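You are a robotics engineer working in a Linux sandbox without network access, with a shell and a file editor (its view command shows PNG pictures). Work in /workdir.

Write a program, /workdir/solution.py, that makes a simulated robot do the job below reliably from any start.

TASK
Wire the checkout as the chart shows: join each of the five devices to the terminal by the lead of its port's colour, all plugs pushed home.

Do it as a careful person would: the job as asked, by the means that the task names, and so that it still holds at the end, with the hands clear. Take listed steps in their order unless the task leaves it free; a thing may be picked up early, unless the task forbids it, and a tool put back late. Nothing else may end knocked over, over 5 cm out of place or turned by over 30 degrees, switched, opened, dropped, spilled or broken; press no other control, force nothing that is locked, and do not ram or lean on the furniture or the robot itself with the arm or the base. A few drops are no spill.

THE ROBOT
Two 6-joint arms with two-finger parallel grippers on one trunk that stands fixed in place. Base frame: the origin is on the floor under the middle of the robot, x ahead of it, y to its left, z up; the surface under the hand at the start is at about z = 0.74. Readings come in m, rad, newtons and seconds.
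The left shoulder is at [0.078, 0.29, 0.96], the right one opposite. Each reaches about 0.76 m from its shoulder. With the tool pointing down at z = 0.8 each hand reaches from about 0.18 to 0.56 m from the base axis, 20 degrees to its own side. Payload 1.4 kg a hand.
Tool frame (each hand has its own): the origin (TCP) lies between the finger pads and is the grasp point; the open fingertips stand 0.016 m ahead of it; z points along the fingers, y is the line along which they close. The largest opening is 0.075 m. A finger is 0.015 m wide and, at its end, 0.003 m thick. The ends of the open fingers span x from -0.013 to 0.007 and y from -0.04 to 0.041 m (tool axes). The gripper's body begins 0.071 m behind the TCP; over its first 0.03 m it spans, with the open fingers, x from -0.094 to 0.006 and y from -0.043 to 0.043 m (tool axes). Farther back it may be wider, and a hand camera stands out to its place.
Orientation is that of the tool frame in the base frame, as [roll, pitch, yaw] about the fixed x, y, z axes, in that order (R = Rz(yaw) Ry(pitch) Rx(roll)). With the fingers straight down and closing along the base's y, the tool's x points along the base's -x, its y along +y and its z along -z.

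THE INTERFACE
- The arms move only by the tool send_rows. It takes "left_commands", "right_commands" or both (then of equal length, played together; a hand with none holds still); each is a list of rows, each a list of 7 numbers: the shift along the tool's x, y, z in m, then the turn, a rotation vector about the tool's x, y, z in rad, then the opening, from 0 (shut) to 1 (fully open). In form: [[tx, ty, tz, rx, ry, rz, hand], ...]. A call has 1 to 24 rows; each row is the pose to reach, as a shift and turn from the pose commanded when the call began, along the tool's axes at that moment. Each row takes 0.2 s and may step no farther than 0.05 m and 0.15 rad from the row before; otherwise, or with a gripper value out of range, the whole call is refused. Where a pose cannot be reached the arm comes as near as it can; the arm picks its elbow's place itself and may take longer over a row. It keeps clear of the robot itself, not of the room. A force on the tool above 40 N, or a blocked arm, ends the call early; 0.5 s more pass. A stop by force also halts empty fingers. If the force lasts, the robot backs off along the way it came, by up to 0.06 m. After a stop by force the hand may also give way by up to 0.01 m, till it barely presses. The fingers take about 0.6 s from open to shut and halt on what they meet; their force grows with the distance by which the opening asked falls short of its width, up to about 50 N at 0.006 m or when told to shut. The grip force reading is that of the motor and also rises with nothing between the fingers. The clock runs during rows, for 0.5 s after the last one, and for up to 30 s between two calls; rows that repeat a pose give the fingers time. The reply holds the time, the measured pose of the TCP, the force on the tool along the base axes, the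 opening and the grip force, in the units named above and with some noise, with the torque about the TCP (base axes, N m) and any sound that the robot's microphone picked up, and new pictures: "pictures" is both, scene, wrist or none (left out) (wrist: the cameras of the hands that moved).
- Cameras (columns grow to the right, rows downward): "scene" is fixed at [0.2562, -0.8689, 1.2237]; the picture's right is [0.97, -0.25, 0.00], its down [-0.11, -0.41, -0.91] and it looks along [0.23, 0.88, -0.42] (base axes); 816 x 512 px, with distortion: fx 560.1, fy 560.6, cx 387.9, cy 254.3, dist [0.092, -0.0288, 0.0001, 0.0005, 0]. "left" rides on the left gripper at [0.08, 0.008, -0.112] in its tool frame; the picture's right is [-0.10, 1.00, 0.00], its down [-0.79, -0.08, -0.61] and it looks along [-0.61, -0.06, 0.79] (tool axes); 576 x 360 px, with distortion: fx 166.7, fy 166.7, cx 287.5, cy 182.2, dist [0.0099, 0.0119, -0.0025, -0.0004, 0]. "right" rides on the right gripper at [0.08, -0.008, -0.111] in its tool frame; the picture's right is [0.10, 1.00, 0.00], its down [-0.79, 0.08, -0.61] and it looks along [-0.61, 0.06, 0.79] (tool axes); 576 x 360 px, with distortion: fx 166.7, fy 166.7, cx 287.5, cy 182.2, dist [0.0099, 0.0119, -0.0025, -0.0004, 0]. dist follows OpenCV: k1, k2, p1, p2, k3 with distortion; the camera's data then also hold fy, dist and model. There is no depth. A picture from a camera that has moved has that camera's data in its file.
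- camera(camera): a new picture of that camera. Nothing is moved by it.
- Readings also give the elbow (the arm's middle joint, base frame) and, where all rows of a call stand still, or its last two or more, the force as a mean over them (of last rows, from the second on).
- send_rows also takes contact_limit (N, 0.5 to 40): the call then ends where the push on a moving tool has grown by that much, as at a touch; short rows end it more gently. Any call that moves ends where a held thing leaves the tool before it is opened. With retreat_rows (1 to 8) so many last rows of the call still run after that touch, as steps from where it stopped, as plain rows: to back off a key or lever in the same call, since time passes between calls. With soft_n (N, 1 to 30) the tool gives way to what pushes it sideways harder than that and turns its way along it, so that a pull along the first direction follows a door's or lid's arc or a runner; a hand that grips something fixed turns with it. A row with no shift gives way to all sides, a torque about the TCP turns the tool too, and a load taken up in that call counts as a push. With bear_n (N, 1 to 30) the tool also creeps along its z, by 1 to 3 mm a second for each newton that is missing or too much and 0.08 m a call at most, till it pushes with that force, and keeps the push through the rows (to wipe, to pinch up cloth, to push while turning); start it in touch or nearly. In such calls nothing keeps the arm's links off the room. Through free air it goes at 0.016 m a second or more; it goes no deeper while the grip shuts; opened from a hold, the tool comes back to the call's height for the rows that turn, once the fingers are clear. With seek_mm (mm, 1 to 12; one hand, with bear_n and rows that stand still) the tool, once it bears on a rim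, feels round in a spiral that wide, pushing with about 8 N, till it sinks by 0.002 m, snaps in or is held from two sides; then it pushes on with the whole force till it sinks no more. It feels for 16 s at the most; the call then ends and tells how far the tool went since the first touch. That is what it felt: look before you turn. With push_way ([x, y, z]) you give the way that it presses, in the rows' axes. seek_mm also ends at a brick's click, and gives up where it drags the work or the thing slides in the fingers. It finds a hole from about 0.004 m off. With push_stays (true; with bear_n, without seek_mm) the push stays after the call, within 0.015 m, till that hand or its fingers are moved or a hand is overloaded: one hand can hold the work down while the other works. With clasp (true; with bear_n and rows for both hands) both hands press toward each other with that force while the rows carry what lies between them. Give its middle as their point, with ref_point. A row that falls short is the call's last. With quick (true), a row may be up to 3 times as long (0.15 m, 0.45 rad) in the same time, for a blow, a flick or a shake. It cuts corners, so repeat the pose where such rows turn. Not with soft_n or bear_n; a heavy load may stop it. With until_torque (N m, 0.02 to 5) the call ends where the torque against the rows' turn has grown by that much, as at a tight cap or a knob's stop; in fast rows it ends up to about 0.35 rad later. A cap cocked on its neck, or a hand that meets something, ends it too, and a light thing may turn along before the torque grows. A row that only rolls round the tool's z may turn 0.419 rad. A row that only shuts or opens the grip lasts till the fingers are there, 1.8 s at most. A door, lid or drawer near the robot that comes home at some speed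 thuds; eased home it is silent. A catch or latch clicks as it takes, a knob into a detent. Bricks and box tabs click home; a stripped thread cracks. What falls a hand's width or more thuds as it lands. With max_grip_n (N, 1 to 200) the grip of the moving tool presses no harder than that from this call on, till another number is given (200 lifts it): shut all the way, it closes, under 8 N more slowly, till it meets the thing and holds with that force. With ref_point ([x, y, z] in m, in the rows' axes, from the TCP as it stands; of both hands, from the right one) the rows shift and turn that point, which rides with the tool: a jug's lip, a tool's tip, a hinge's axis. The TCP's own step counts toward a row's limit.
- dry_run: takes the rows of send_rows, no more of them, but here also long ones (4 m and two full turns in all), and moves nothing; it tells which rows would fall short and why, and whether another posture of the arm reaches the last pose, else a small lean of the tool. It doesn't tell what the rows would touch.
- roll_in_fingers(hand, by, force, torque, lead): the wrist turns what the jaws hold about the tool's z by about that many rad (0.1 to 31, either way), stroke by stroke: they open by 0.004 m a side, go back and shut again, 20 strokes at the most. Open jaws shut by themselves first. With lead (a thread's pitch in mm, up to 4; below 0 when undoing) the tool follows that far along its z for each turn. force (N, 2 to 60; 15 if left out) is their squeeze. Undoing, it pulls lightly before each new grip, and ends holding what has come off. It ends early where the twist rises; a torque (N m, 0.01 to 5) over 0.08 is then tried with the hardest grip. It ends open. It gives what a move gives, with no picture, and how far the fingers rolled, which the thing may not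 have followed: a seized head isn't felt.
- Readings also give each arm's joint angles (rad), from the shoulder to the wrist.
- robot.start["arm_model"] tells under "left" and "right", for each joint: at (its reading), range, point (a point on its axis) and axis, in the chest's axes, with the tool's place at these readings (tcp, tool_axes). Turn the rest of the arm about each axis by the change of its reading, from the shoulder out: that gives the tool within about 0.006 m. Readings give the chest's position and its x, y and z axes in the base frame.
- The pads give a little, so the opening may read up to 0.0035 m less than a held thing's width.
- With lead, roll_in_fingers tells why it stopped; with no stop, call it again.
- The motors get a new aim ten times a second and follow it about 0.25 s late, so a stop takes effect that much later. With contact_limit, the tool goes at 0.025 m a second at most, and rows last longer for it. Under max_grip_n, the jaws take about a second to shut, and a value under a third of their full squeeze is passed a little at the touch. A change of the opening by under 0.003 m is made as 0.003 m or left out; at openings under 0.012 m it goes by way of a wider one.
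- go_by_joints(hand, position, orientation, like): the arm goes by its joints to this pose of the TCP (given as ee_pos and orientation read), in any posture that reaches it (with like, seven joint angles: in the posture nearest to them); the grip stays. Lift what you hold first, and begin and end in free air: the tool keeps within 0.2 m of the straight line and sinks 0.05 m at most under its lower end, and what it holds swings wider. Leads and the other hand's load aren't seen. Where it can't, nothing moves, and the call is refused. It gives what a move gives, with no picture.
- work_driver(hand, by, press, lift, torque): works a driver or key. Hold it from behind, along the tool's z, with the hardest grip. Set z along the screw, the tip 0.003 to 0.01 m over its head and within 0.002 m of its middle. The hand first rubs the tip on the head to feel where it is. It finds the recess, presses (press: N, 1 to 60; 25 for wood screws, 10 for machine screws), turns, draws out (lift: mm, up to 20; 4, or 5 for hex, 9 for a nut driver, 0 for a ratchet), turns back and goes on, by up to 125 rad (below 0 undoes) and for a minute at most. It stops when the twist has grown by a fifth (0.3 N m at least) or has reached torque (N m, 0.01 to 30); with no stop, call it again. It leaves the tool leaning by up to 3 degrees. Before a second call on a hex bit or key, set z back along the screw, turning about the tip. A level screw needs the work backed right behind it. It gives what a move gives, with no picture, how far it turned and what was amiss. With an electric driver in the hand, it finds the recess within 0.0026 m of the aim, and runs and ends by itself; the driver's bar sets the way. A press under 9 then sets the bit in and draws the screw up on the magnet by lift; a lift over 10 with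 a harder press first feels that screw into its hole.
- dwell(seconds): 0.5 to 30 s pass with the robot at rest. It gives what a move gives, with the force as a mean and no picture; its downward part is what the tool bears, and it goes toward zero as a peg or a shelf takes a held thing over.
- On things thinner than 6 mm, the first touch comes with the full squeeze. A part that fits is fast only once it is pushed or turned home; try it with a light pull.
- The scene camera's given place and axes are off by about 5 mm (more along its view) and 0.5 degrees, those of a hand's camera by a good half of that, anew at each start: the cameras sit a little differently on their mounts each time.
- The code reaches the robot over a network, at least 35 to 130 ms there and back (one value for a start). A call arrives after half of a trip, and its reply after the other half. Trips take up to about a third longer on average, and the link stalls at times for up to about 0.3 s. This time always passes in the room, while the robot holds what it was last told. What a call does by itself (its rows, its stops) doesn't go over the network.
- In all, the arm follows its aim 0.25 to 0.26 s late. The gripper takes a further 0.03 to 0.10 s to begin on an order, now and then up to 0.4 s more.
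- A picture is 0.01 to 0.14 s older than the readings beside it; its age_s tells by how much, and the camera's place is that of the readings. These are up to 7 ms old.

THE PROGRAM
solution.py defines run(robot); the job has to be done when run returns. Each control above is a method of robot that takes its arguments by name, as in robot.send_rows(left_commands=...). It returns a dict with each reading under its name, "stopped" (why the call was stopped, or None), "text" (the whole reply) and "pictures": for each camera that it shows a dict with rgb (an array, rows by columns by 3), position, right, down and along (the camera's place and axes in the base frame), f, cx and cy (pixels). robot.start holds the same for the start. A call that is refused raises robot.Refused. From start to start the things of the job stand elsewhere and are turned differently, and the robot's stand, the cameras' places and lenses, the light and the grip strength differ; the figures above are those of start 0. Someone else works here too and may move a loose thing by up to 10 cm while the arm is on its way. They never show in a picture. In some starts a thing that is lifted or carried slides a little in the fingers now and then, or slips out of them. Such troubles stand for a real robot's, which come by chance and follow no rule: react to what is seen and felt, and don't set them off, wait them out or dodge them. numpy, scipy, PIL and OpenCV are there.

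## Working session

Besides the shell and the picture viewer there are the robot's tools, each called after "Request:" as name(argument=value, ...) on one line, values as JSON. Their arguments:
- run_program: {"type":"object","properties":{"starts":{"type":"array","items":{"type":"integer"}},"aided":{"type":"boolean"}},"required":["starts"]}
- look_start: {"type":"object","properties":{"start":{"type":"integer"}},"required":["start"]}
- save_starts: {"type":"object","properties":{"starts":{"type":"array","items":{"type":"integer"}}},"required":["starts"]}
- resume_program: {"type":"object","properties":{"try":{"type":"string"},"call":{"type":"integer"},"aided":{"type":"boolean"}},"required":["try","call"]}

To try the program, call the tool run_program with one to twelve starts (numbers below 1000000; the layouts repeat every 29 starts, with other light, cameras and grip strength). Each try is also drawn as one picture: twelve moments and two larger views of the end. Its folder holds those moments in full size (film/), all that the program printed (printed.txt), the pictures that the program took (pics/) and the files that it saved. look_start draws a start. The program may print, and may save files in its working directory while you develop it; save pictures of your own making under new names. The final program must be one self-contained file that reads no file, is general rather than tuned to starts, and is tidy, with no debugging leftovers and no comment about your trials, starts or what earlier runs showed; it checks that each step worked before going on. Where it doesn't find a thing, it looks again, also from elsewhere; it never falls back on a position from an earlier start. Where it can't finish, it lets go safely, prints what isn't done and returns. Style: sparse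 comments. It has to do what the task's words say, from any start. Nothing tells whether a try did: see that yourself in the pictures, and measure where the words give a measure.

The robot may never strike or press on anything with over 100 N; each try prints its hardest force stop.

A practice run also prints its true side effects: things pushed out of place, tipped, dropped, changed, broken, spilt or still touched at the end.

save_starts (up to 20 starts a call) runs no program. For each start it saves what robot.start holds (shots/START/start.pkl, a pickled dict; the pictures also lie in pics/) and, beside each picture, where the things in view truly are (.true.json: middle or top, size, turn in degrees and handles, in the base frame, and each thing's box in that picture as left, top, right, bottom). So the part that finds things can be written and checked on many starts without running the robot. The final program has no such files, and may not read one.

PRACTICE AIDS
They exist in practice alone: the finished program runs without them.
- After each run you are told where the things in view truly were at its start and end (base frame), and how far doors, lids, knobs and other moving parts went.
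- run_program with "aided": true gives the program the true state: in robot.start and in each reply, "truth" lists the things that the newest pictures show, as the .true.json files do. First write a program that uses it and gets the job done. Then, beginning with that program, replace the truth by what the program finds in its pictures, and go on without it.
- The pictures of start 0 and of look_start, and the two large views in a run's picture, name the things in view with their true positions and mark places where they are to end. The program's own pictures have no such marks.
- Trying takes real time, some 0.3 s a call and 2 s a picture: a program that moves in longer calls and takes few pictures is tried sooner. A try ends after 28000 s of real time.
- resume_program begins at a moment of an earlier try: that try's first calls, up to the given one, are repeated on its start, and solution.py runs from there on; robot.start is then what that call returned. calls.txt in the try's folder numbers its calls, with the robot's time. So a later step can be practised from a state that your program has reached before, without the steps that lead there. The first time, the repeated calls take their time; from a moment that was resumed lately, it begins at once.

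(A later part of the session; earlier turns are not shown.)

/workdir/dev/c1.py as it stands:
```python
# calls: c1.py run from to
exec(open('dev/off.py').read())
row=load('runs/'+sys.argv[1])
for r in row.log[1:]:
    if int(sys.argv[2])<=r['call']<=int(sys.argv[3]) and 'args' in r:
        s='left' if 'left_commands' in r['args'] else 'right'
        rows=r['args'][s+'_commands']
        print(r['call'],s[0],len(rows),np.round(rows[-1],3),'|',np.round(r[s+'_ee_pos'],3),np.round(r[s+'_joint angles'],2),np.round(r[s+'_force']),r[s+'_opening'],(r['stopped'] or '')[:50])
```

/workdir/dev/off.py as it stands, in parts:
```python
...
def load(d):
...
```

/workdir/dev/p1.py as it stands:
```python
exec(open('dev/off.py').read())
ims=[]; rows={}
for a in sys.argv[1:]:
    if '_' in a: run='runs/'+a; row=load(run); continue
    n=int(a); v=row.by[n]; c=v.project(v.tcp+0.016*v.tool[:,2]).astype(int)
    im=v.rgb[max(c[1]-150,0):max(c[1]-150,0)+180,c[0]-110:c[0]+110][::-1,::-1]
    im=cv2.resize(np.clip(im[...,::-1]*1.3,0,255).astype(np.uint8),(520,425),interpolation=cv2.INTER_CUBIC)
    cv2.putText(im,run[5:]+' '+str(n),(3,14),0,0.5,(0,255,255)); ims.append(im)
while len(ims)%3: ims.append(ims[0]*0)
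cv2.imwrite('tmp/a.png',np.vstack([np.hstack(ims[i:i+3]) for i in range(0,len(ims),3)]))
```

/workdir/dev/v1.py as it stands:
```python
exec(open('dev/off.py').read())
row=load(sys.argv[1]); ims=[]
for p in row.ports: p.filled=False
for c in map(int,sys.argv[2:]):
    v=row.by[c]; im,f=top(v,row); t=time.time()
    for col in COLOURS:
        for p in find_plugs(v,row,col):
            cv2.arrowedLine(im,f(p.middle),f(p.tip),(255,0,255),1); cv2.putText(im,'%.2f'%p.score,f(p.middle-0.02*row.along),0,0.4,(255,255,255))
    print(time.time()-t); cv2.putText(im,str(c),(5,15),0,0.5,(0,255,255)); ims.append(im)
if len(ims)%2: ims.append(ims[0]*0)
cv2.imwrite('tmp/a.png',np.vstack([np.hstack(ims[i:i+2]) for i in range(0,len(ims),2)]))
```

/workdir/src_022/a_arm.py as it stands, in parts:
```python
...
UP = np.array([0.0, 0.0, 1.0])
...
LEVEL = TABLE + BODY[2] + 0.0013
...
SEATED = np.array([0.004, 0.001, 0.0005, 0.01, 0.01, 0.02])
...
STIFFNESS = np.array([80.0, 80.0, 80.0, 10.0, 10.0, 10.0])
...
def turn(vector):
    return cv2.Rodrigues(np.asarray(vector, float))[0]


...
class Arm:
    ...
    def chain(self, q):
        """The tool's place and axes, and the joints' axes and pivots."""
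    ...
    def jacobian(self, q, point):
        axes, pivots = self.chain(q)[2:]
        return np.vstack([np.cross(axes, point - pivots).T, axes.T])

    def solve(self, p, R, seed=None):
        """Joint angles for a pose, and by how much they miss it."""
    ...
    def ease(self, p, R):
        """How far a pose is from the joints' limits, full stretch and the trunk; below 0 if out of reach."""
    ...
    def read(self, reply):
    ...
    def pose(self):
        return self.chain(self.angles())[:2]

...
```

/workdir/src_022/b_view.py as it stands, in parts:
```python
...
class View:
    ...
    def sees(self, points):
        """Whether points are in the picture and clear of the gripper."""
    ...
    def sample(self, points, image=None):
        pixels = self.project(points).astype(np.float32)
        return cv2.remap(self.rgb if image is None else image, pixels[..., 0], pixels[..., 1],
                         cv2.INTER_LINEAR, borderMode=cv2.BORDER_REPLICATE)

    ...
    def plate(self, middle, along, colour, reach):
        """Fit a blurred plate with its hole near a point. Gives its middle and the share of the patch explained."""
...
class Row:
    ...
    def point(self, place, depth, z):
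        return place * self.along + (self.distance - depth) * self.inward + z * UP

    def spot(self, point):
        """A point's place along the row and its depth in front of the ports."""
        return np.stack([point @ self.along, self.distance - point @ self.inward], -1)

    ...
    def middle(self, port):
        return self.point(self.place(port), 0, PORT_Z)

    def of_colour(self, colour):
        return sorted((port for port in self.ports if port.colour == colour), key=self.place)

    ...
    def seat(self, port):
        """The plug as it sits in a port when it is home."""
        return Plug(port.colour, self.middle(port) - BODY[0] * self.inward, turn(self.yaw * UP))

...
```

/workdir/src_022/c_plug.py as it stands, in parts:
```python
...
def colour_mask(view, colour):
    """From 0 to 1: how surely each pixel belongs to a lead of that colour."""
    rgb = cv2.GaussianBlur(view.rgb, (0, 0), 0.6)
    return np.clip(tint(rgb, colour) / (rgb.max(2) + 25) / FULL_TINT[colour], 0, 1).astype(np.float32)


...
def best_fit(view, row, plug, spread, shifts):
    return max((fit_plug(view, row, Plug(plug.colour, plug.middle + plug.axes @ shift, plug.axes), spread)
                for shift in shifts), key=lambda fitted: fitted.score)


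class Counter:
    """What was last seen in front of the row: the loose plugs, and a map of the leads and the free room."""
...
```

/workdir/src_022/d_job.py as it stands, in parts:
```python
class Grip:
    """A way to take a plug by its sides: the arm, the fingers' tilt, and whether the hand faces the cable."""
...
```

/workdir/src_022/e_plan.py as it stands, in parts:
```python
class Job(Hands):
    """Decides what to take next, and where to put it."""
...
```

View /workdir/runs/022_start10/film.png

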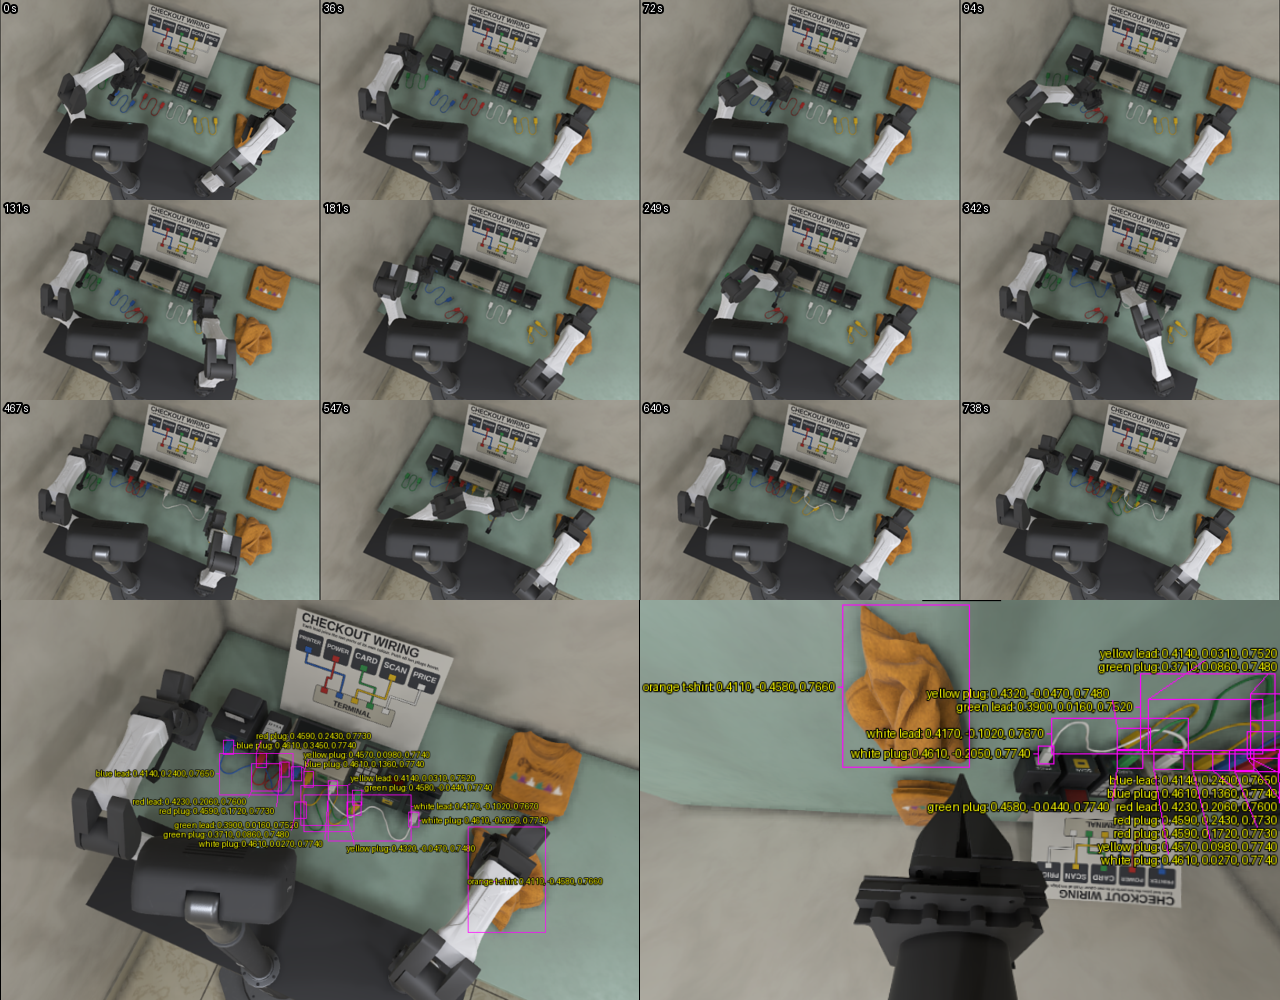

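```bash
cd /workdir; python3 dev/c1.py 022_start10 434 442 | cut -c1-170;  python3 dev/c1.py 022_start6 803 822 | cut -c1-170; grep -E "shut" runs/022_start{6,10,1}/printed.txt | cut -c10-90 | awk '{printf "%s | ", $0; if (NR%2==0) print ""}'
```

```text
434 l 18 [-0.078  0.004  0.049 -0.608 -0.005 -0.883  0.   ] | [ 0.412 -0.12   0.848] [0.98 0.82 0.   1.3  0.51 2.12 0.87] [-6. 10. -0.] 0.0168 
435 l 1 [0. 0. 0. 0. 0. 0. 0.] | [ 0.412 -0.121  0.848] [0.98 0.82 0.   1.29 0.51 2.12 0.87] [-3.  7. -1.] 0.0168 
436 l 2 [ 0.008 -0.007  0.021 -0.006  0.053  0.011  0.   ] | [ 0.418 -0.132  0.827] [0.97 0.92 0.   1.18 0.55 2.09 0.87] [-6. 10. -0.] 0.0168 
437 l 3 [ 0.017  0.036 -0.013 -0.011  0.002 -0.013  0.   ] | [ 0.396 -0.095  0.815] [0.97 0.8  0.   1.44 0.45 2.1  0.88] [ 4. -7. -2.] 0.0168 
438 l 3 [ 0.013  0.004  0.015  0.008 -0.006 -0.005  0.   ] | [ 0.398 -0.093  0.802] [0.96 0.8  0.   1.51 0.35 2.09 0.89] [ 2. -4. -1.] 0.0166 
439 l 1 [ 0.012  0.004  0.002 -0.015  0.035  0.021  0.   ] | [ 0.392 -0.093  0.799] [0.97 0.8  0.   1.51 0.36 2.08 0.89] [-2.  4.  1.] 0.0166 
440 l 1 [ 0.011  0.004  0.007 -0.017  0.018  0.016  0.   ] | [ 0.388 -0.088  0.785] [0.97 0.83 0.   1.51 0.38 2.07 0.89] [-3.  6.  3.] 0.0166 
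441 l 1 [ 0.005 -0.002  0.005  0.005  0.     0.003  0.   ] | [ 0.385 -0.086  0.777] [0.97 0.85 0.   1.51 0.38 2.07 0.89] [-2.  4.  1.] 0.0166 
442 l 1 [ 0.002 -0.004  0.003  0.014 -0.008 -0.004  0.   ] | [ 0.388 -0.092  0.777] [0.97 0.85 0.   1.52 0.34 2.07 0.89] [-0. -1.  2.] 0.0166 
803 r 1 [0.    0.    0.    0.    0.    0.    0.427] | [ 0.444 -0.098  0.84 ] [0.57 0.4  0.   2.02 0.12 1.91 0.44] [4. 1. 1.] 0.0319 
804 r 2 [ 0.023  0.002  0.032 -0.005 -0.    -0.004  0.427] | [ 0.449 -0.094  0.81 ] [ 0.57  0.49  0.    2.05 -0.02  1.91  0.44] [1. 0. 2.] 0.0319 
805 r 1 [0.    0.    0.    0.    0.    0.    0.427] | [ 0.449 -0.094  0.81 ] [ 0.57  0.49  0.    2.05 -0.02  1.91  0.44] [ 1. -0.  1.] 0.0319 
806 r 1 [ 0.022 -0.007  0.007  0.022  0.055 -0.02   0.427] | [ 0.44  -0.1    0.793] [ 0.57  0.52  0.    2.07 -0.02  1.91  0.44] [ 0. -0.  2.] 0.0319 
807 r 1 [ 0.01  -0.001  0.006  0.007  0.019 -0.006  0.427] | [ 0.433 -0.104  0.78 ] [ 0.57  0.55  0.    2.08 -0.02  1.91  0.44] [0. 1. 3.] 0.0319 
808 r 1 [ 0.002  0.002  0.004 -0.004 -0.004  0.001  0.427] | [ 0.431 -0.104  0.773] [ 0.58  0.56  0.    2.08 -0.03  1.91  0.44] [-1. -2.  2.] 0.0319 
809 r 1 [-0.     0.002  0.003 -0.006 -0.012  0.005  0.427] | [ 0.434 -0.102  0.771] [ 0.58  0.57  0.    2.08 -0.06  1.91  0.44] [-2. -3.  2.] 0.0319 
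810 r 1 [ 0.002  0.     0.003 -0.002 -0.002  0.002  0.427] | [ 0.436 -0.1    0.77 ] [ 0.58  0.58  0.    2.08 -0.08  1.91  0.44] [0. 0. 2.] 0.0319 
811 r 1 [ 0.003 -0.001  0.001  0.003  0.008 -0.003  0.427] | [ 0.435 -0.101  0.766] [ 0.58  0.59  0.    2.08 -0.09  1.91  0.44] [ 0. -0.  2.] 0.0319 
812 r 3 [-0.02   0.005  0.005 -0.    -0.081  0.022  0.   ] | [ 0.448 -0.097  0.772] [ 0.58  0.59  0.    2.08 -0.16  1.93  0.44] [-2. -1.  2.] 0.0168 
813 r 1 [0. 0. 0. 0. 0. 0. 0.] | [ 0.448 -0.097  0.772] [ 0.58  0.59  0.    2.08 -0.16  1.93  0.44] [-2. -2.  2.] 0.0168 
814 r 3 [-0.039  0.003 -0.04  -0.017 -0.037  0.014  0.   ] | [ 0.451 -0.096  0.816] [ 0.58  0.47  0.    2.07 -0.04  1.93  0.44] [ 2. -0. -3.] 0.0168 
815 r 3 [-0.04   0.042  0.012 -0.034 -0.033 -0.004  0.   ] | [ 0.489 -0.051  0.844] [0.61 0.55 0.   1.83 0.06 1.94 0.44] [-7. -6.  0.] 0.0168 
816 r 1 [0. 0. 0. 0. 0. 0. 0.] | [ 0.489 -0.051  0.845] [0.61 0.55 0.   1.82 0.06 1.94 0.44] [-4. -4.  0.] 0.0168 
817 r 2 [ 0.013  0.028  0.011  0.009  0.032 -0.002  0.   ] | [ 0.488 -0.024  0.829] [0.66 0.64 0.   1.72 0.11 1.96 0.49] [-5. -5. -1.] 0.0168 
818 r 4 [ 0.013  0.002  0.022 -0.002 -0.003  0.003  0.   ] | [ 0.496 -0.018  0.82 ] [0.66 0.69 0.   1.7  0.07 1.98 0.49] [-8. -5.  7.] 0.0168 
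819 r 1 [0. 0. 0. 0. 0. 0. 0.] | [ 0.496 -0.018  0.82 ] [0.66 0.69 0.   1.7  0.07 1.98 0.49] [-7. -5.  7.] 0.0168 
820 r 1 [ 0.007 -0.01   0.016  0.02   0.056 -0.02   0.   ] | [ 0.498 -0.02   0.819] [0.66 0.71 0.   1.63 0.16 1.97 0.48] [-16.  -7.  14.] 0.0168 
821 r 2 [-0.036  0.011 -0.025 -0.006 -0.11   0.01   0.   ] | [ 0.499 -0.019  0.822] [0.66 0.71 0.   1.63 0.16 1.99 0.47] [-2.  0.  1.] 0.0168 
822 r 3 [ 0.022  0.002 -0.02  -0.001  0.001  0.001  0.   ] | [ 0.48  -0.018  0.817] [0.7  0.66 0.   1.76 0.06 2.03 0.49] [ 5.  3. -2.] 0.0168 
start6/printed.txt:56 shut [ 0.9 -0.7 -1. ] 0.0171 lift 0.0 | start6/printed.txt:82 shut [-0.3 -0.2  0.7] 0.0168 lift 0.0 | 
start6/printed.txt:113 shut [ 0.6 -0.4  0.7] 0.0168 lift 0.0 | start6/printed.txt:153 shut [-0.3  0.1  0.9] 0.0168 lift 0.0 | 
start6/printed.txt:192 shut [-0.8  1.   0.8] 0.0168 lift 0.0 | start6/printed.txt:229 shut [2.5 1.1 1.1] 0.0 lift 0.003 | 
start6/printed.txt:244 shut [-0.  -0.   0.2] 0.0168 lift 0.0 | start6/printed.txt:287 shut [ 2.1  2.3 -1.9] 0.0171 lift 0.003 | 
start6/printed.txt:328 shut [-0.6 -0.1  0.4] 0.0045 lift 0.003 | start6/printed.txt:348 shut [4.1 1.6 0.8] 0.0168 lift 0.003 | 
start6/printed.txt:386 shut [ 0.4 -1.   0. ] 0.0171 lift 0.0 | start6/printed.txt:428 shut [0.8 1.5 0.4] 0.0171 lift 0.0 | 
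start6/printed.txt:467 shut [1.5 1.8 1.2] 0.0168 lift 0.003 | start6/printed.txt:506 shut [2.5 2.5 1.5] 0.0168 lift 0.002 | 
start6/printed.txt:537 shut [ 2.2  0.1 -1.4] 0.0171 lift 0.002 | start6/printed.txt:645 shut [12.7  3.   1.6] 0.0168 lift 0.003 | 
start6/printed.txt:813 shut [15.1  5.1  3.8] 0.0168 lift 0.003 | start6/printed.txt:847 shut [13.3  3.2  6.2] 0.0171 lift 0.002 | 
start10/printed.txt:55 shut [1.  0.1 0.9] 0.0166 lift 0.0 | start10/printed.txt:85 shut [-0.7  0.5  0. ] 0.0166 lift 0.0 | 
start10/printed.txt:113 shut [-0.3  0.5 -0.1] 0.017 lift 0.0 | start10/printed.txt:146 shut [-0.6  0.9 -0.7] 0.0172 lift 0.0 | 
start10/printed.txt:184 shut [1.  0.3 0.9] 0.0168 lift 0.0 | start10/printed.txt:222 shut [-0.2  0.3  0.4] 0.017 lift 0.0 | 
start10/printed.txt:263 shut [1.3 0.8 0.1] 0.0168 lift 0.0 | start10/printed.txt:301 shut [ 0.1 -0.9  0.6] 0.0168 lift 0.003 | 
start10/printed.txt:354 shut [ 8.6 -3.   0.3] 0.0168 lift 0.003 | start10/printed.txt:387 shut [ 0.8 -2.4 -0.4] 0.0172 lift 0.003 | 
start10/printed.txt:432 shut [16.5  1.1  1.1] 0.0166 lift 0.003 | start10/printed.txt:466 shut [15.7  2.3  2.7] 0.0168 lift 0.003 | 
start10/printed.txt:503 shut [15.8  1.9  3.8] 0.0168 lift 0.0 | start10/printed.txt:541 shut [15.8  4.  -0.1] 0.0168 lift 0.002 | 
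start10/printed.txt:566 shut [13.3  3.4  0. ] 0.0168 lift 0.0 | start1/printed.txt:55 shut [-1.2  0.   0.5] 0.017 lift 0.0 | 
start1/printed.txt:83 shut [-0.3  0.4 -0.5] 0.017 lift 0.0 | start1/printed.txt:122 shut [1.1 0.2 1.1] 0.0166 lift 0.0 | 
start1/printed.txt:166 shut [ 1.9 -0.2  0.7] 0.0166 lift 0.0 | start1/printed.txt:193 shut [ 0.3  1.  -0.3] 0.017 lift 0.0 | 
start1/printed.txt:230 shut [-0.3 -0.6 -0.2] 0.017 lift 0.0 | start1/printed.txt:270 shut [ 0.7  0.4 -0.3] 0.0166 lift 0.003 | 
start1/printed.txt:308 shut [0.2 1.1 0.9] 0.017 lift 0.0 | start1/printed.txt:350 shut [ 1.3 -1.3  0.5] 0.0166 lift 0.003 | 
start1/printed.txt:392 shut [-0.2 -1.3 -1.2] 0.0173 lift 0.0 | start1/printed.txt:421 shut [-0.3  0.9  0. ] 0.017 lift 0.002 | 
start1/printed.txt:460 shut [-0.6  0.8  0.1] 0.017 lift 0.0 | start1/printed.txt:487 shut [ 1.  -0.1  1. ] 0.017 lift 0.0 | 
start1/printed.txt:525 shut [1.  0.4 1. ] 0.017 lift 0.0 | start1/printed.txt:597 shut [ 1.7 -0.1  0.2] 0.0166 lift 0.003 | 
```

```bash
cd /workdir; cat > dev/c2.py <<'E'
# lag of the joints behind the command: c2.py run side from to
exec(open('dev/off.py').read())
row=load('runs/'+sys.argv[1]); s=sys.argv[2]; a=row.arms[s=='right']
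a.read(row.log[0]); cmd=a.q.copy()
for r in row.log[1:]:
    if 'args' not in r or s+'_commands' not in r['args']: continue
    rows=r['args'][s+'_commands']; p,R=a.chain(cmd)[:2]; x=np.array(rows[-1])
    cmd=a.solve(p+R@x[:3],R@turn(x[3:6]),cmd)[0]; q0=a.q; a.read(r)
    if r['stopped']: cmd=a.q.copy()
    if int(sys.argv[3])<=r['call']<=int(sys.argv[4]): print(r['call'],len(rows),'lag',np.round((cmd-a.q)*1000),'dq',np.round((a.q-q0)*1000),np.round(r[s+'_force']),(r['stopped'] or '')[:50], 'short' in r['text'])
E
python3 dev/c2.py 022_start10 left 312 356; python3 -c "
import pickle;D=pickle.load(open('runs/022_start10/log.pkl','rb'));print(D['log'][322]['text'][-700:])"
```

```text
312 1 lag [ -1.  11. -13.   6.  -2.   0.] dq [-1.  0. -2.  1. -2.  0.] [-4.  0.  1.]  False
313 1 lag [  2.  13. -19.  17.  -1.   5.] dq [-11.  12. -20.   6.  -2.  -1.] [-3. -1.  1.]  False
314 1 lag [  1.  12. -13.   8.  -1.   7.] dq [ -0.  12. -26.  28.  -0.   0.] [-4.  0.  0.]  False
315 1 lag [ -1.  10. -12.   6.  -1.   6.] dq [ 0.  8. -8.  1. -0.  2.] [-4.  1.  1.]  False
316 1 lag [-1.  8. -7. -0. -1.  6.] dq [ -3.   6. -13.   6.  -0.  -0.] [-4.  0.  0.]  False
317 1 lag [-4.  8. -8. -2. -5.  5.] dq [ 1.  6. -6.  0.  2.  1.] [-6.  1.  2.]  False
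318 1 lag [  0.  10. -11.  -2.   2.   5.] dq [ -7.   1.  -4.  -1. -10.  -2.] [-4. -0.  1.]  False
319 7 lag [ -1.  -0. -20. -51.   8.  -2.] dq [ 1. -0. -0. -7.  4. -0.] [-4.  1.  2.]  False
320 11 lag [ -1.  -1. -17. -64.   7.  -1.] dq [-1.  1. -8. 14. -0. -3.] [-8.  0.  1.]  False
321 15 lag [ -2.  -2. -20. -56.   8.  -1.] dq [-0.  1. -1. -1. -1. -1.] [-7.  0.  2.]  False
322 15 lag [0. 0. 0. 0. 0. 0.] dq [  1. -16.  -1.  62.  -2.   1.] [-3. -0.  2.] stopped in row 9 (left hand): the arm was blocked; False
323 1 lag [-0. -1.  1. 46. -1. -0.] dq [  0.   1.  -1. -46.   1.   0.] [-2. -1.  2.]  False
324 4 lag [ 10. -34.  11.  77.  -4.  11.] dq [  15.  -48.  142. -121.   20.   10.] [4. 1. 1.]  False
325 1 lag [  9. -23. -17. 104. -13.   9.] dq [  5.   0. -18.  28.   1.   5.] [-4.  1. -1.]  False
326 1 lag [ 10.  -8. -15.  98. -14.   6.] dq [ -3.  -0. -39.  42.  -8.   1.] [-2.  1. -1.]  False
327 1 lag [  8.  -9. -14.  97. -17.   5.] dq [ 1.  1. -1.  1.  3.  1.] [-2.  1. -2.]  False
328 1 lag [  5.   1. -13.  98. -20.  -1.] dq [  1.  13. -19.   5.  -4.  -1.] [-4.  1.  1.]  False
329 1 lag [  6.   1. -13.  94. -18.  -4.] dq [ -6.  24. -19.  11.  -7.  -4.] [-7.  0.  2.]  False
330 1 lag [  1.  -1.  -5.  82. -17.  -5.] dq [ -0.   9. -16.  11.  -1.  -5.] [-7.  2.  1.]  False
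331 1 lag [  1.  -0.  -5.  75. -15.  -6.] dq [-6.  3. -4.  0. -2. -2.] [-4.  0.  1.]  False
332 1 lag [  0.  -0.  -5.  71. -13.  -7.] dq [-1.  4. -4. -1. -0. -1.] [-4. -1.  2.]  False
333 1 lag [  1.  -2.  -0.  65. -11.  -6.] dq [-2.  5. -9.  2. -0. -3.] [-3.  1.  4.]  False
334 8 lag [  1.  -0. -20. -42.   7.   2.] dq [ -3.  -1.   3. -20.   2.  -1.] [-5. -2.  4.]  False
335 11 lag [ -1. -14. -30. -31.   9.   1.] dq [-3. 15. -4. -3. -5. -4.] [-10.   1.   2.]  False
336 15 lag [  1. -16. -21.  -6.   6.  -0.] dq [ -2.  16.  -4. -46.   3.   1.] [-6. -1.  3.]  False
337 1 lag [ 1. -3. -3.  8.  2.  1.] dq [-1.  3.  3. -8. -2. -1.] [-4. -1.  7.]  False
338 3 lag [ 6. -1. -0. 31.  1.  0.] dq [ -6.   1.   0. -31.  -1.  -0.] [-3.  0.  3.]  False
339 4 lag [  4. -20. -13.  90.  -6.   2.] dq [  4. -91.  -5.  67.   9.  -0.] [-0. -0. -3.]  False
340 2 lag [  5.  -4. -27.  89. -12.   3.] dq [   0. -148.  -63.  181.   -1.    0.] [ 4.  0. -3.]  False
341 7 lag [  7.  36. -36.  79. -33.  -0.] dq [ 207.  145. -435.  935.  -80.  239.] [-8.  4. -1.]  False
342 1 lag [  6.  35. -36.  81. -30.  -2.] dq [ 2.  1.  0. -1. -3.  2.] [-4.  2. -1.]  False
343 16 lag [  2.  -9.  -8.  88. -32.  -3.] dq [   13.  -236.   512.  -537.  -546. -1403.] [0. 0. 0.]  False
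344 1 lag [ -1.  -5.  -1.  76. -32.   0.] dq [ -1.  16.  58. -90.  -1.  -7.] [1. 0. 3.]  False
345 1 lag [ -0.  -4.  -4.  80. -32.  -1.] dq [-0. -1.  4. -3.  0.  1.] [-0. -0.  3.]  False
346 2 lag [  7.  -9.  -0.  89. -27.   3.] dq [  -6.  146.   50. -189.   -7.  -15.] [ 1. -0.  3.]  False
347 1 lag [ 11. -10.  -1.  88. -25.   9.] dq [-4.  1.  1.  1. -2. -6.] [-0. -1.  3.]  False
348 1 lag [ 13. -15.   3.  95. -25.   6.] dq [ 5. 32.  3. 12. -3.  1.] [-3.  1.  2.]  False
349 1 lag [ 16. -19.  10.  82. -25.   5.] dq [ 4. 26.  5. -5.  1. -2.] [-1.  1.  3.]  False
350 1 lag [ 17. -22.  18.  69. -26.   8.] dq [  4.  24.   4. -29.   0.  -4.] [-0.  1.  3.]  False
351 1 lag [ 16. -23.  25.  64. -26.  11.] dq [  2.  16.   4. -30.  -0.  -0.] [0. 0. 2.]  False
352 1 lag [ 14. -20.  22.  65. -27.  14.] dq [  1.   8.  14. -23.   0.  -0.] [0. 1. 4.]  False
353 3 lag [  6. -12.  -1.  47.  -6.   1.] dq [ -6.  12.   1. -47.   6.  -1.] [-5.  1.  7.]  False
354 1 lag [  7. -12.  -1.  49.  -5.   3.] dq [-0.  0.  0. -2. -1. -1.] [-6.  1.  6.]  False
355 3 lag [  9. -32. -12.  91. -19.   9.] dq [  -2. -172.  -46.  189.   14.   -7.] [-1. -1. -3.]  False
356 24 lag [  9.  -7. -19. 103. -12.  17.] dq [ -18.   -2.   -2. -325.  693. 1243.] [-4.  2.  0.]  False
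0
left_joint angles: [0.176, 0.332, 0.0, 2.334, -0.155, 1.67, 0.162]
left_elbow: [0.164, 0.281, 1.2101]
right_ee_pos: [0.3181, -0.3756, 0.9754]
right_orientation: [-3.108, 0.316, 3.115]
right_force: [-0.2, 0.6, 0.9]
right_wrist_torque: [-0.04, 0.0, -0.03]
right_opening: 0.0268
right_gripper_force: 0.0
right_joint angles: [-0.274, -0.141, 0.0, 1.967, 1.002, 1.527, -0.234]
right_elbow: [0.0441, -0.295, 1.2209]
left joints allow a turn about the tool's z of: [2.269, -1.92]
chest position: [0.0, 0.0001, 0.9601]
chest axes: [[1.0, -0.0001, 0.0001], [0.0001, 1.0, 0.0], [-0.0001, 0.0, 1.0]]
stops so far: 1
stopped in row 9 (left hand): the arm was blocked; the commanded pose is now the measured one
```

```bash
cd /workdir; cat > dev/c3.py <<'E'
exec(open('dev/off.py').read())
for run in ('022_start1','022_start2','022_start3','022_start5','021_start0'):
  row=load('runs/'+run)
  for s in ('left','right'):
    a=row.arms[s=='right']; a.read(row.log[0]); cmd=a.q.copy(); X=[]
    for r in row.log[1:]:
        if 'args' not in r or s+'_commands' not in r['args']: continue
        rows=r['args'][s+'_commands']; p,R=a.chain(cmd)[:2]; x=np.array(rows[-1])
        cmd=a.solve(p+R@x[:3],R@turn(x[3:6]),cmd)[0]; q0=a.q; a.read(r)
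        if r['stopped']: break
        if len(rows)>=2 and np.linalg.norm(x[:3])>0.025 and len(rows) not in(7,8,11,12,15,16): X.append(np.r_[cmd-a.q,a.play])
    X=np.array(X); out=[]
    for j in range(6):
        c=np.linalg.lstsq(np.c_[np.ones(len(X)),-X[:,6+j]],X[:,j],rcond=None)[0]; e=X[:,j]-c[0]+c[1]*X[:,6+j]
        out.append('%3.0f %3.0f(%2.0f)'%(*c*1000,e.std()*1000))
    print(run,s[0],len(X),' | '.join(out))
E
python3 dev/c3.py
```

```text
022_start1 l 62   0   4( 4) |  -1  13( 8) |  -1   8(10) |   1   8( 7) |  -1   6( 4) |  -0   6( 5)
022_start1 r 72   1   4( 3) |  -1  12( 5) |  -2   7( 7) |   2   7( 6) |   2   4( 5) |   2   5( 4)
022_start2 l 27   0   3( 3) |   4  10( 7) |  -2   9( 7) |  -2   8( 6) |   1   5( 3) |   0   5( 3)
022_start2 r 56   0   4( 3) |  -7  13( 7) |  -6  10(11) |  -0   7( 9) |   4   6( 7) |  -6   4( 5)
022_start3 l 51   1   3( 3) |  -2  13( 5) |  -1   9( 8) |   2   9(13) |  -1   5( 5) |   2   4( 5)
022_start3 r 56  -0   4( 3) |   1  13( 9) |  -4  10(13) |   4   8( 8) |   0   6( 5) |   1   5( 4)
022_start5 l 71   7   4( 8) |  -9  17(16) |   6  11(17) |   1   7(10) |   4   4( 6) |   2   4( 4)
022_start5 r 23  -2   4( 4) |   3  14( 8) |  -8  11(13) |   4   6( 9) |  -0   6( 5) |  -0   6( 4)
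021_start0 l 29   1   4( 3) |   2  12( 7) |  -5   7( 8) |   1  10( 6) |   2   4( 4) |   2   5( 5)
021_start0 r 74  -1   4( 3) |  -2  14(10) |  -6  11(20) |   0   9(14) |  -2   6( 6) |  -2   5( 4)
```

```bash
cd /workdir; cat > dev/c4.py <<'E'
import pickle,glob,numpy as np,collections
B=[];S=collections.defaultdict(list)
for f in sorted(glob.glob('runs/02[12]*/log.pkl')):
    D=pickle.load(open(f,'rb')); prev=None
    for e in D.get('ev',[]):
        n,tag,col,place,side,off,mid,axes,t,a,snap=e
        if tag=='lean':
            r=D['log'][n]; rows=np.array(r['args'][side+'_commands'])
            B.append((a[0],np.linalg.norm(rows[:,:3],axis=1).max(),np.linalg.norm(rows[:,3:6],axis=1).max(),bool(r['stopped']),snap,len(rows)))
            if snap: S[col].append(a[0])
B=np.array(B)
for F in (6,12,22,26,30):
    for b in (0,1):
        x=B[(B[:,0]==F)&(B[:,3]==b)]
        if len(x): print(F,b,len(x),'shift',np.percentile(x[:,1],[0,50,100]).round(3),'turn',np.percentile(x[:,2],[0,50,100]).round(2),'snaps',x[:,4].sum(),'rows',np.unique(x[:,5]))
for c in S: print(c,collections.Counter(S[c]))
E
python3 dev/c4.py
```

```text
6 0 129 shift [0.03  0.05  0.074] turn [0.11 0.18 0.27] snaps 0.0 rows [7. 8. 9.]
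12 0 129 shift [0.068 0.078 0.091] turn [0.22 0.26 0.3 ] snaps 1.0 rows [ 7.  9. 11. 13.]
22 0 101 shift [0.135 0.155 0.182] turn [0.48 0.54 0.61] snaps 51.0 rows [11. 15.]
22 1 2 shift [0.164 0.165 0.165] turn [0.57 0.57 0.57] snaps 0.0 rows [15.]
26 0 9 shift [0.162 0.192 0.21 ] turn [0.58 0.65 0.71] snaps 4.0 rows [15.]
26 1 39 shift [0.177 0.18  0.216] turn [0.63 0.64 0.73] snaps 6.0 rows [15.]
30 1 12 shift [0.188 0.228 0.254] turn [0.68 0.84 0.87] snaps 2.0 rows [15. 19.]
blue Counter({22: 11, 21: 4, 25: 2, 26: 2, 30: 1})
white Counter({22: 10, 21: 5, 26: 3, 25: 1})
red Counter({22: 12, 21: 4, 26: 2})
yellow Counter({22: 9, 21: 4, 26: 3})
green Counter({22: 9, 21: 4, 30: 1, 12: 1})
```

```bash
cd /workdir; cat > dev/c5.py <<'E'
exec(open('dev/off.py').read())
def go(run,s,show=None):
    row=load('runs/'+run)
    a=row.arms[s=='right']; a.read(row.log[0]); cmd=a.q.copy(); X=[]
    for r in row.log[1:]:
        if 'args' not in r or s+'_commands' not in r['args']: continue
        rows=r['args'][s+'_commands']; p,R=a.chain(cmd)[:2]; x=np.array(rows[-1])
        cmd=a.solve(p+R@x[:3],R@turn(x[3:6]),cmd)[0]; q0=a.q; a.read(r)
        tau=-a.jacobian(a.q,a.chain(a.q)[0]).T@np.r_[r[s+'_force'],r[s+'_wrist_torque']]
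        if r['stopped']:
            cmd=a.q.copy()
            if not show: break
        if show and any(x<=r['call']<=x+4 for x in show): print(r['call'],bool(r['stopped']),np.round((cmd-a.q-tau/STIFFNESS)*1000),np.round(tau/STIFFNESS*1000))
        if len(rows)==1 and np.linalg.norm(x[:3])<0.003: X.append(np.r_[cmd-a.q,tau])
    return np.array(X)
for run in ('022_start1','022_start2','022_start3','021_start0'):
  for s in ('left','right'):
    X=go(run,s); out=[]
    for j in range(6):
        c=np.linalg.lstsq(np.c_[np.ones(len(X)),X[:,6+j]],X[:,j],rcond=None)[0]; e=X[:,j]-X[:,6+j]/STIFFNESS[j]
        out.append('%3.0f %3.0f(%2.0f)'%(c[0]*1000,1/c[1],e.std()*1000))
    print(run,s[0],len(X),' | '.join(out))
go('022_start10','left',[321,589]); go('022_start10','right',[412]); go('022_start8','right',[314,473])
E
python3 dev/c5.py
```

```text
022_start1 l 74  -1 178( 4) |   9 -2002(12) |   1 161(10) |  -6 -3989(74) |   1 -500(14) |  -2  29( 7)
022_start1 r 93  -0 202( 4) |   8 815(11) |   1 175(10) |  -6 -155(79) |   2 391(13) |  -2  33( 8)
022_start2 l 32  -0 124( 3) |  11 704(10) |   0 136( 7) |  -8 -148(65) |   1 320(14) |  -0  29( 7)
022_start2 r 72  -3 152( 5) |   2 794(10) |  -3 142( 9) |  -3 -471(73) |   2 -67(19) | -11  27(10)
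022_start3 l 70  -2 133( 4) |   8 526(11) |   1 168(10) |  -8 4120(80) |  -1  46(12) |  -3  28( 7)
022_start3 r 75  -1 197( 4) |   9 -719(12) |  -1 149(10) |  -2 -264(80) |  -0 -208(13) |  -1  37( 7)
021_start0 l 31  -1  94( 3) |  12 684(12) |  -2 156(10) |  -9 -146(83) |   1 1119(15) |  -2  21( 7)
021_start0 r 89  -1 167( 4) |   7 -571(12) |  -2 136(10) |  -8 -159(77) |  -3 -342(14) |  -4  42( 9)
321 False [ 1.  4.  9. 70.  2. -1.] [  -3.   -6.  -29. -126.    6.    1.]
322 True [  3.  -2.   9.  41. -12.   7.] [ -3.   2.  -9. -41.  12.  -7.]
323 False [  6.  -6.   5.  73. -23.   0.] [ -6.   5.  -4. -28.  22.  -0.]
324 False [  5. -44. -11.  -6.  14.   1.] [  5.  10.  22.  84. -18.  10.]
325 False [  6. -10.  10. 206.  -7.   0.] [   2.  -13.  -27. -102.   -6.    9.]
589 False [  8.  16.  18. 222. -27.  15.] [ -26.  -15.  -45. -235.   42.   19.]
590 True [  6.  16.  15.  59. -34.   2.] [ -6. -16. -15. -59.  34.  -2.]
591 False [  9.  -1. -11. -43. -62.  11.] [-12.   0.   9.  47.  56. -11.]
592 False [  5.  -9. -14. -42. -77.  21.] [ -8.   9.  14.  60.  24. -13.]
593 False [ -1.  -8. -12.  35. -82.  10.] [-0. -7. -4. -4. 13. -0.]
412 False [  23.  -30.  -72. -272.  -47.   56.] [-36.  35.  46. 249.  80. -53.]
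413 True [ -1.  38.  47. 260.   5. -39.] [   1.  -38.  -47. -260.   -5.   39.]
414 False [ -1.   4.  15.  76. -24. -17.] [ -3.  -7. -12. -78.  18.  16.]
415 False [ -1.  14.  16. 140. -40. -20.] [  -0.  -12.  -19. -119.    6.   20.]
416 False [ -0. -14. -20. -43. -64.   8.] [ -2.  -8.   5.  79.  20. -10.]
314 False [ 10.  17.  27. 154. -14.   7.] [  -6.  -25.  -44. -190.   17.   -7.]
315 True [-0. 21. 16. 62.  3. -3.] [  0. -21. -16. -62.  -3.   3.]
316 False [-2.  3. -4.  3. 10. -3.] [ 3. -3.  2.  1. -8.  4.]
317 False [-4. -0. -6. 13.  7.  0.] [ 3.  0.  3. 10. -9. -0.]
318 False [-8.  2. -7. 57. 24. -8.] [  7. -12.  -6.  -8. -26.   7.]
473 False [ -8.   5.  -4. 103.   8. -10.] [   1.  -12.  -27. -123.   -0.    9.]
474 True [ 1. 25. 21. 81. -7. -3.] [ -1. -25. -21. -81.   7.   3.]
475 False [  2.   3.  -1.  14. -10.  -2.] [ -3.  -4.  -0. -10.   8.   2.]
476 False [-2. -3. -9.  2. -3. -8.] [ 1.  4.  6. 23. -1.  7.]
477 False [  1.  -1.  -5.  55. -12.  -5.] [ -1. -13.  -7.  -9.   7.   5.]
```

```bash
cd /workdir; grep -E "plugs" runs/022_start8/printed.txt | tail -8 | cut -c1-120;  grep -E "plugs" runs/022_start10/printed.txt | tail -3 | cut -c1-120; python3 dev/v1.py runs/022_start8 773 816 818 820 >/dev/null; python3 - <<'E'
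exec(open('dev/off.py').read())
row=load('runs/022_start8'); h=Job.__new__(Job); h.row=row; h.arms=row.arms
for yaw in (0,-5,-10,10):
  for arm in h.arms:
    for tilt in (0.6,0.72):
        g=Grip(arm,tilt); m=row.point(0.2,0.16,LEVEL); p,R=g.pose(m,row.yaw+np.radians(yaw))
        print(yaw,arm.name,tilt,round(arm.ease(p,R),3),round(arm.ease(p+0.06*UP,R),3),[round(arm.ease(*g.pose(row.seat(q).middle,row.yaw)),3) for q in row.of_colour('green')])
E
```

```text
775 plugs r: b: g:(341 135 -1),(200 160 -8) y: w:
816 plugs r: b: g: y: w:
818 plugs r: b: g: y: w:
821 plugs r: b: g: y: w:
824 plugs r: b: g: y: w:
826 plugs r: b: g: y: w:
828 plugs r: b: g: y: w:
831 plugs r: b: g:(-91 25 21) y: w:
525 plugs r: b: g:(408 81 4),(483 79 -6) y: w:
527 plugs r: b: g:(408 81 4),(483 79 -6) y:(-56 67 -30) w:
596 plugs r: b: g:(85 103 50) y:(-50 43 -28) w:
0 left 0.6 0.414 0.48 [np.float64(-0.401), np.float64(0.428)]
0 left 0.72 0.304 0.359 [np.float64(-0.203), np.float64(0.517)]
0 right 0.6 0.036 -0.039 [np.float64(0.762), np.float64(0.602)]
0 right 0.72 0.194 0.135 [np.float64(0.833), np.float64(0.677)]
-5 left 0.6 0.401 0.467 [np.float64(-0.401), np.float64(0.428)]
-5 left 0.72 0.287 0.342 [np.float64(-0.203), np.float64(0.517)]
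-5 right 0.6 -0.004 -0.118 [np.float64(0.762), np.float64(0.602)]
-5 right 0.72 0.052 -0.185 [np.float64(0.833), np.float64(0.677)]
-10 left 0.6 0.392 0.458 [np.float64(-0.401), np.float64(0.428)]
-10 left 0.72 0.275 0.33 [np.float64(-0.203), np.float64(0.517)]
-10 right 0.6 -0.088 -0.2 [np.float64(0.762), np.float64(0.602)]
-10 right 0.72 -0.236 -0.315 [np.float64(0.833), np.float64(0.677)]
10 left 0.6 0.453 0.519 [np.float64(-0.401), np.float64(0.428)]
10 left 0.72 0.353 0.409 [np.float64(-0.203), np.float64(0.517)]
10 right 0.6 0.226 0.167 [np.float64(0.762), np.float64(0.602)]
10 right 0.72 0.334 0.3 [np.float64(0.833), np.float64(0.677)]Traceback (most recent call last):
  File "/workdir/dev/v1.py", line 5, in <module>
    v=row.by[c]; im,f=top(v,row); t=time.time()
      ~~~~~~^^^
KeyError: 773
```

```bash
cd /workdir; cat > dev/t6.py <<'E'
# plug truth through calls: t6.py run colour from to
import pickle,sys,numpy as np
D=pickle.load(open('runs/'+sys.argv[1]+'/log.pkl','rb'))
for r in D['log'][1:]:
    if int(sys.argv[3])<=r['call']<=int(sys.argv[4]) and 'args' in r:
        s='left' if 'left_commands' in r['args'] else 'right'
        print(r['call'],s[0],np.round(r[s+'_ee_pos'],3),r[s+'_opening'],[(t['centre'],t['yaw']+90,t['tilt']) for t in r.get('truth',[]) if t['name']==sys.argv[2]+' plug'])
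E
python3 dev/t6.py 022_start8 green 785 797; python3 dev/v1.py runs/022_start8 775 831 >/dev/null
```

```text
785 l [0.381 0.343 0.76 ] 0.0319 [([0.389, 0.342, 0.748], -3.0, 90), ([0.364, 0.202, 0.748], -7.0, 90)]
786 l [0.383 0.344 0.759] 0.0167 [([0.391, 0.343, 0.748], -2.0, 90), ([0.364, 0.202, 0.748], -8.0, 90)]
787 l [0.383 0.344 0.759] 0.0167 [([0.391, 0.343, 0.748], -2.0, 90), ([0.364, 0.202, 0.748], -8.0, 90)]
788 l [0.382 0.343 0.803] 0.0167 [([0.39, 0.343, 0.791], -2.0, 90), ([0.365, 0.206, 0.748], -17.0, 90)]
789 l [0.339 0.277 0.812] 0.0167 [([0.348, 0.277, 0.8], 0.0, 91), ([0.358, 0.2, 0.748], 22.0, 90)]
790 l [0.331 0.034 0.811] 0.0167 [([0.341, 0.035, 0.798], 0.0, 90), ([0.389, 0.058, 0.748], 107.0, 90)]
791 l [ 0.452 -0.01   0.816] 0.0167 [([0.46, -0.012, 0.802], 0.0, 91), ([0.472, -0.055, 0.748], 52.0, 90)]
792 l [ 0.452 -0.01   0.816] 0.0167 [([0.46, -0.012, 0.802], 0.0, 91), ([0.472, -0.055, 0.748], 52.0, 90)]
793 l [ 0.46  -0.029  0.814] 0.0167 [([0.469, -0.029, 0.799], 0.0, 90), ([0.472, -0.055, 0.748], 52.0, 90)]
794 l [ 0.46  -0.035  0.79 ] 0.0167 [([0.469, -0.034, 0.776], 0.0, 90), ([0.5, -0.083, 0.748], 54.0, 90)]
795 l [ 0.464 -0.038  0.788] 0.0167 [([0.473, -0.038, 0.774], 0.0, 91), ([0.5, -0.083, 0.748], 54.0, 90)]
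796 l [ 0.468 -0.04   0.788] 0.0167 [([0.476, -0.041, 0.773], 0.0, 91), ([0.5, -0.083, 0.748], 54.0, 90)]
797 l [ 0.472 -0.037  0.789] 0.0167 [([0.48, -0.039, 0.775], 0.0, 91), ([0.5, -0.083, 0.748], 54.0, 90)]
```

View /workdir/tmp/a.png

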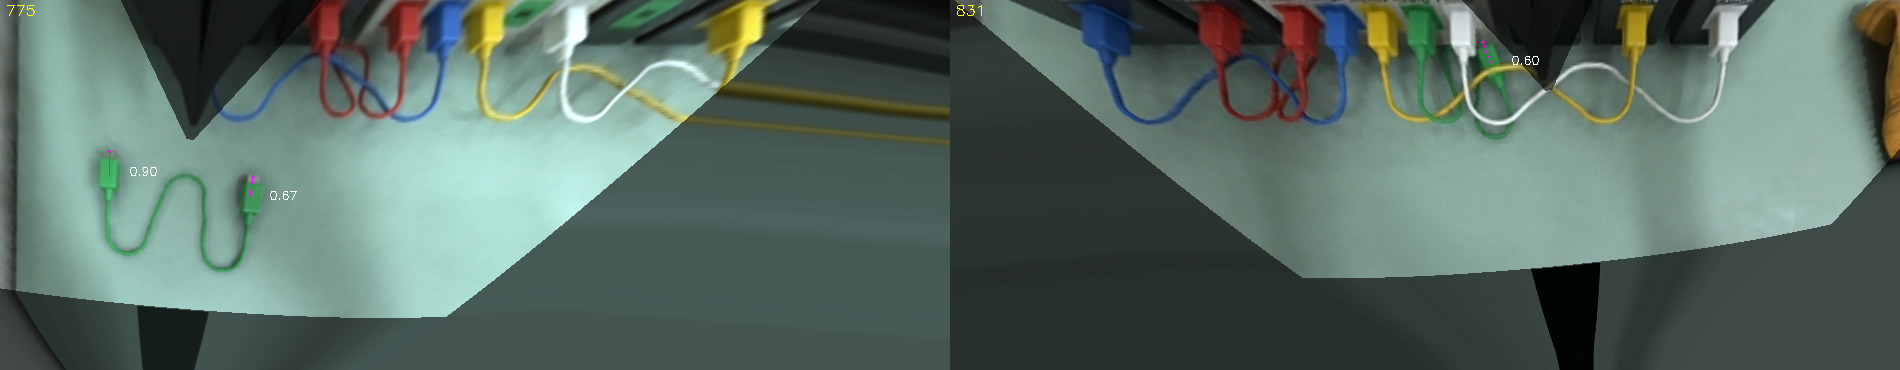

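```bash
cd /workdir; sed -n '/^20[0-9] /p;/^21[0-9] /p;/^22[0-3] /p' runs/022_start6/printed.txt | grep -v look | cut -c1-170; grep -E "seat|FILLED" runs/022_start6/printed.txt; python3 dev/v1.py runs/022_start6 206 219 >/dev/null; cp tmp/a.png tmp/b.png; python3 dev/p1.py 022_start6 219 222 224
```

```text
206 plugs r:(-38 125 0),(62 155 17) b: g:(344 28 -45),(315 92 2) y:(-359 126 26),(-262 172 25) w:(-106 159 19)
209 plugs r:(-38 125 0),(62 155 17) b: g:(343 28 -46) y:(-359 126 26),(-262 172 25) w:(-106 159 19)
210   STOPPED stopped in row 3 (left hand): the arm was blocked; the commanded pose 
210 TROUBLE the left arm was stopped: stopped in row 3 (left hand): the arm was blocked; the commanded pose is now the measured one
212 plugs r:(-39 125 0),(62 155 17) b: g:(314 91 3),(343 28 -46) y:(-359 126 26),(-262 172 25) w:(-106 159 19)
214 plugs r:(-39 125 0),(62 155 17) b: g:(314 92 2),(343 28 -46) y:(-359 126 26),(-262 172 25) w:(-106 159 19)
217 seat white -70.4 [-7.3 -1.4 -0.1] 0.5
219 seat white -303.4 [ 1.7 -0.3  0. ] 0.5
219 ==== wire white [-71.9  22.1] 0 right 0.6 0 -> -70.2 t 264.6
222 low [ 0.5024 -0.0818  0.7739] -1.6 0.71
217 seat white -70.4 [-7.3 -1.4 -0.1] 0.5
219 seat white -303.4 [ 1.7 -0.3  0. ] 0.5
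cpu 41.128856756 FILLED 9 {'red': 1, 'blue': 0, 'green': 5, 'yellow': 0, 'white': 2}Traceback (most recent call last):
  File "/workdir/dev/p1.py", line 5, in <module>
    n=int(a); v=row.by[n]; c=v.project(v.tcp+0.016*v.tool[:,2]).astype(int)
                ~~~~~~^^^
KeyError: 224
```

```bash
cd /workdir; cat > dev/i1.py <<'E'
exec(open('dev/off.py').read())
import collections,re
R=collections.defaultdict(list)
for run in ('022_start1','022_start2','022_start3','022_start5','022_start6','021_start0','021_start4'):
    row=load('runs/'+run); st=row.log[0]
    for v in row.views:
        T=v.reply.get('truth',[]) if hasattr(v,'reply') else []
        if v.opening>0.005 or len(v.marks)<2: continue
        for port in row.ports:
            m=row.middle(port); seat=row.seat(port)
            if abs((v.eye-m)@row.along)>0.07 or row.spot(v.eye)[1]>0.23 or not v.sees(m): continue
            full=any(t['name']==port.colour+' plug' and t['centre'][2]>0.768 and np.linalg.norm(t['centre']-seat.middle)<0.03 for t in T)
            sc=v.plate(m,row.along,port.colour,0.003)[1]
            p=best_fit(v,row,seat,SEATED,[(-o,0,0) for o in (0,0.005,0.01)])
            pts=p.middle+np.array([[x,0,z] for x,z in ((-0.017,0.002),(-0.02,0.002),(-0.023,0.002))])@p.axes.T
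            boot=v.sample(pts[None],colour_mask(v,port.colour)).mean()
            R[port.colour=='white',full].append((sc,p.score,boot))
for k in sorted(R):
    x=np.array(R[k]); print(k,len(x)); print(np.percentile(x,[0,5,25,50,75,95,100],axis=0).T.round(2))
E
python3 dev/i1.py
```

```text
(False, False) 81
[[0.64 0.82 0.88 0.91 0.93 0.94 0.95]
 [0.05 0.1  0.26 0.35 0.4  0.52 0.62]
 [0.   0.   0.   0.   0.   0.62 1.  ]]
(False, True) 102
[[0.   0.   0.   0.   0.   0.   0.  ]
 [0.41 0.5  0.65 0.75 0.83 0.87 0.9 ]
 [0.79 0.95 1.   1.   1.   1.   1.  ]]
(True, False) 21
[[0.59 0.62 0.72 0.83 0.86 0.94 0.96]
 [0.25 0.3  0.43 0.46 0.55 0.7  0.86]
 [0.   0.   0.15 0.87 0.96 1.   1.  ]]
(True, True) 41
[[0.   0.   0.   0.   0.   0.   0.  ]
 [0.33 0.5  0.6  0.77 0.83 0.86 0.9 ]
 [0.9  0.93 1.   1.   1.   1.   1.  ]]
```

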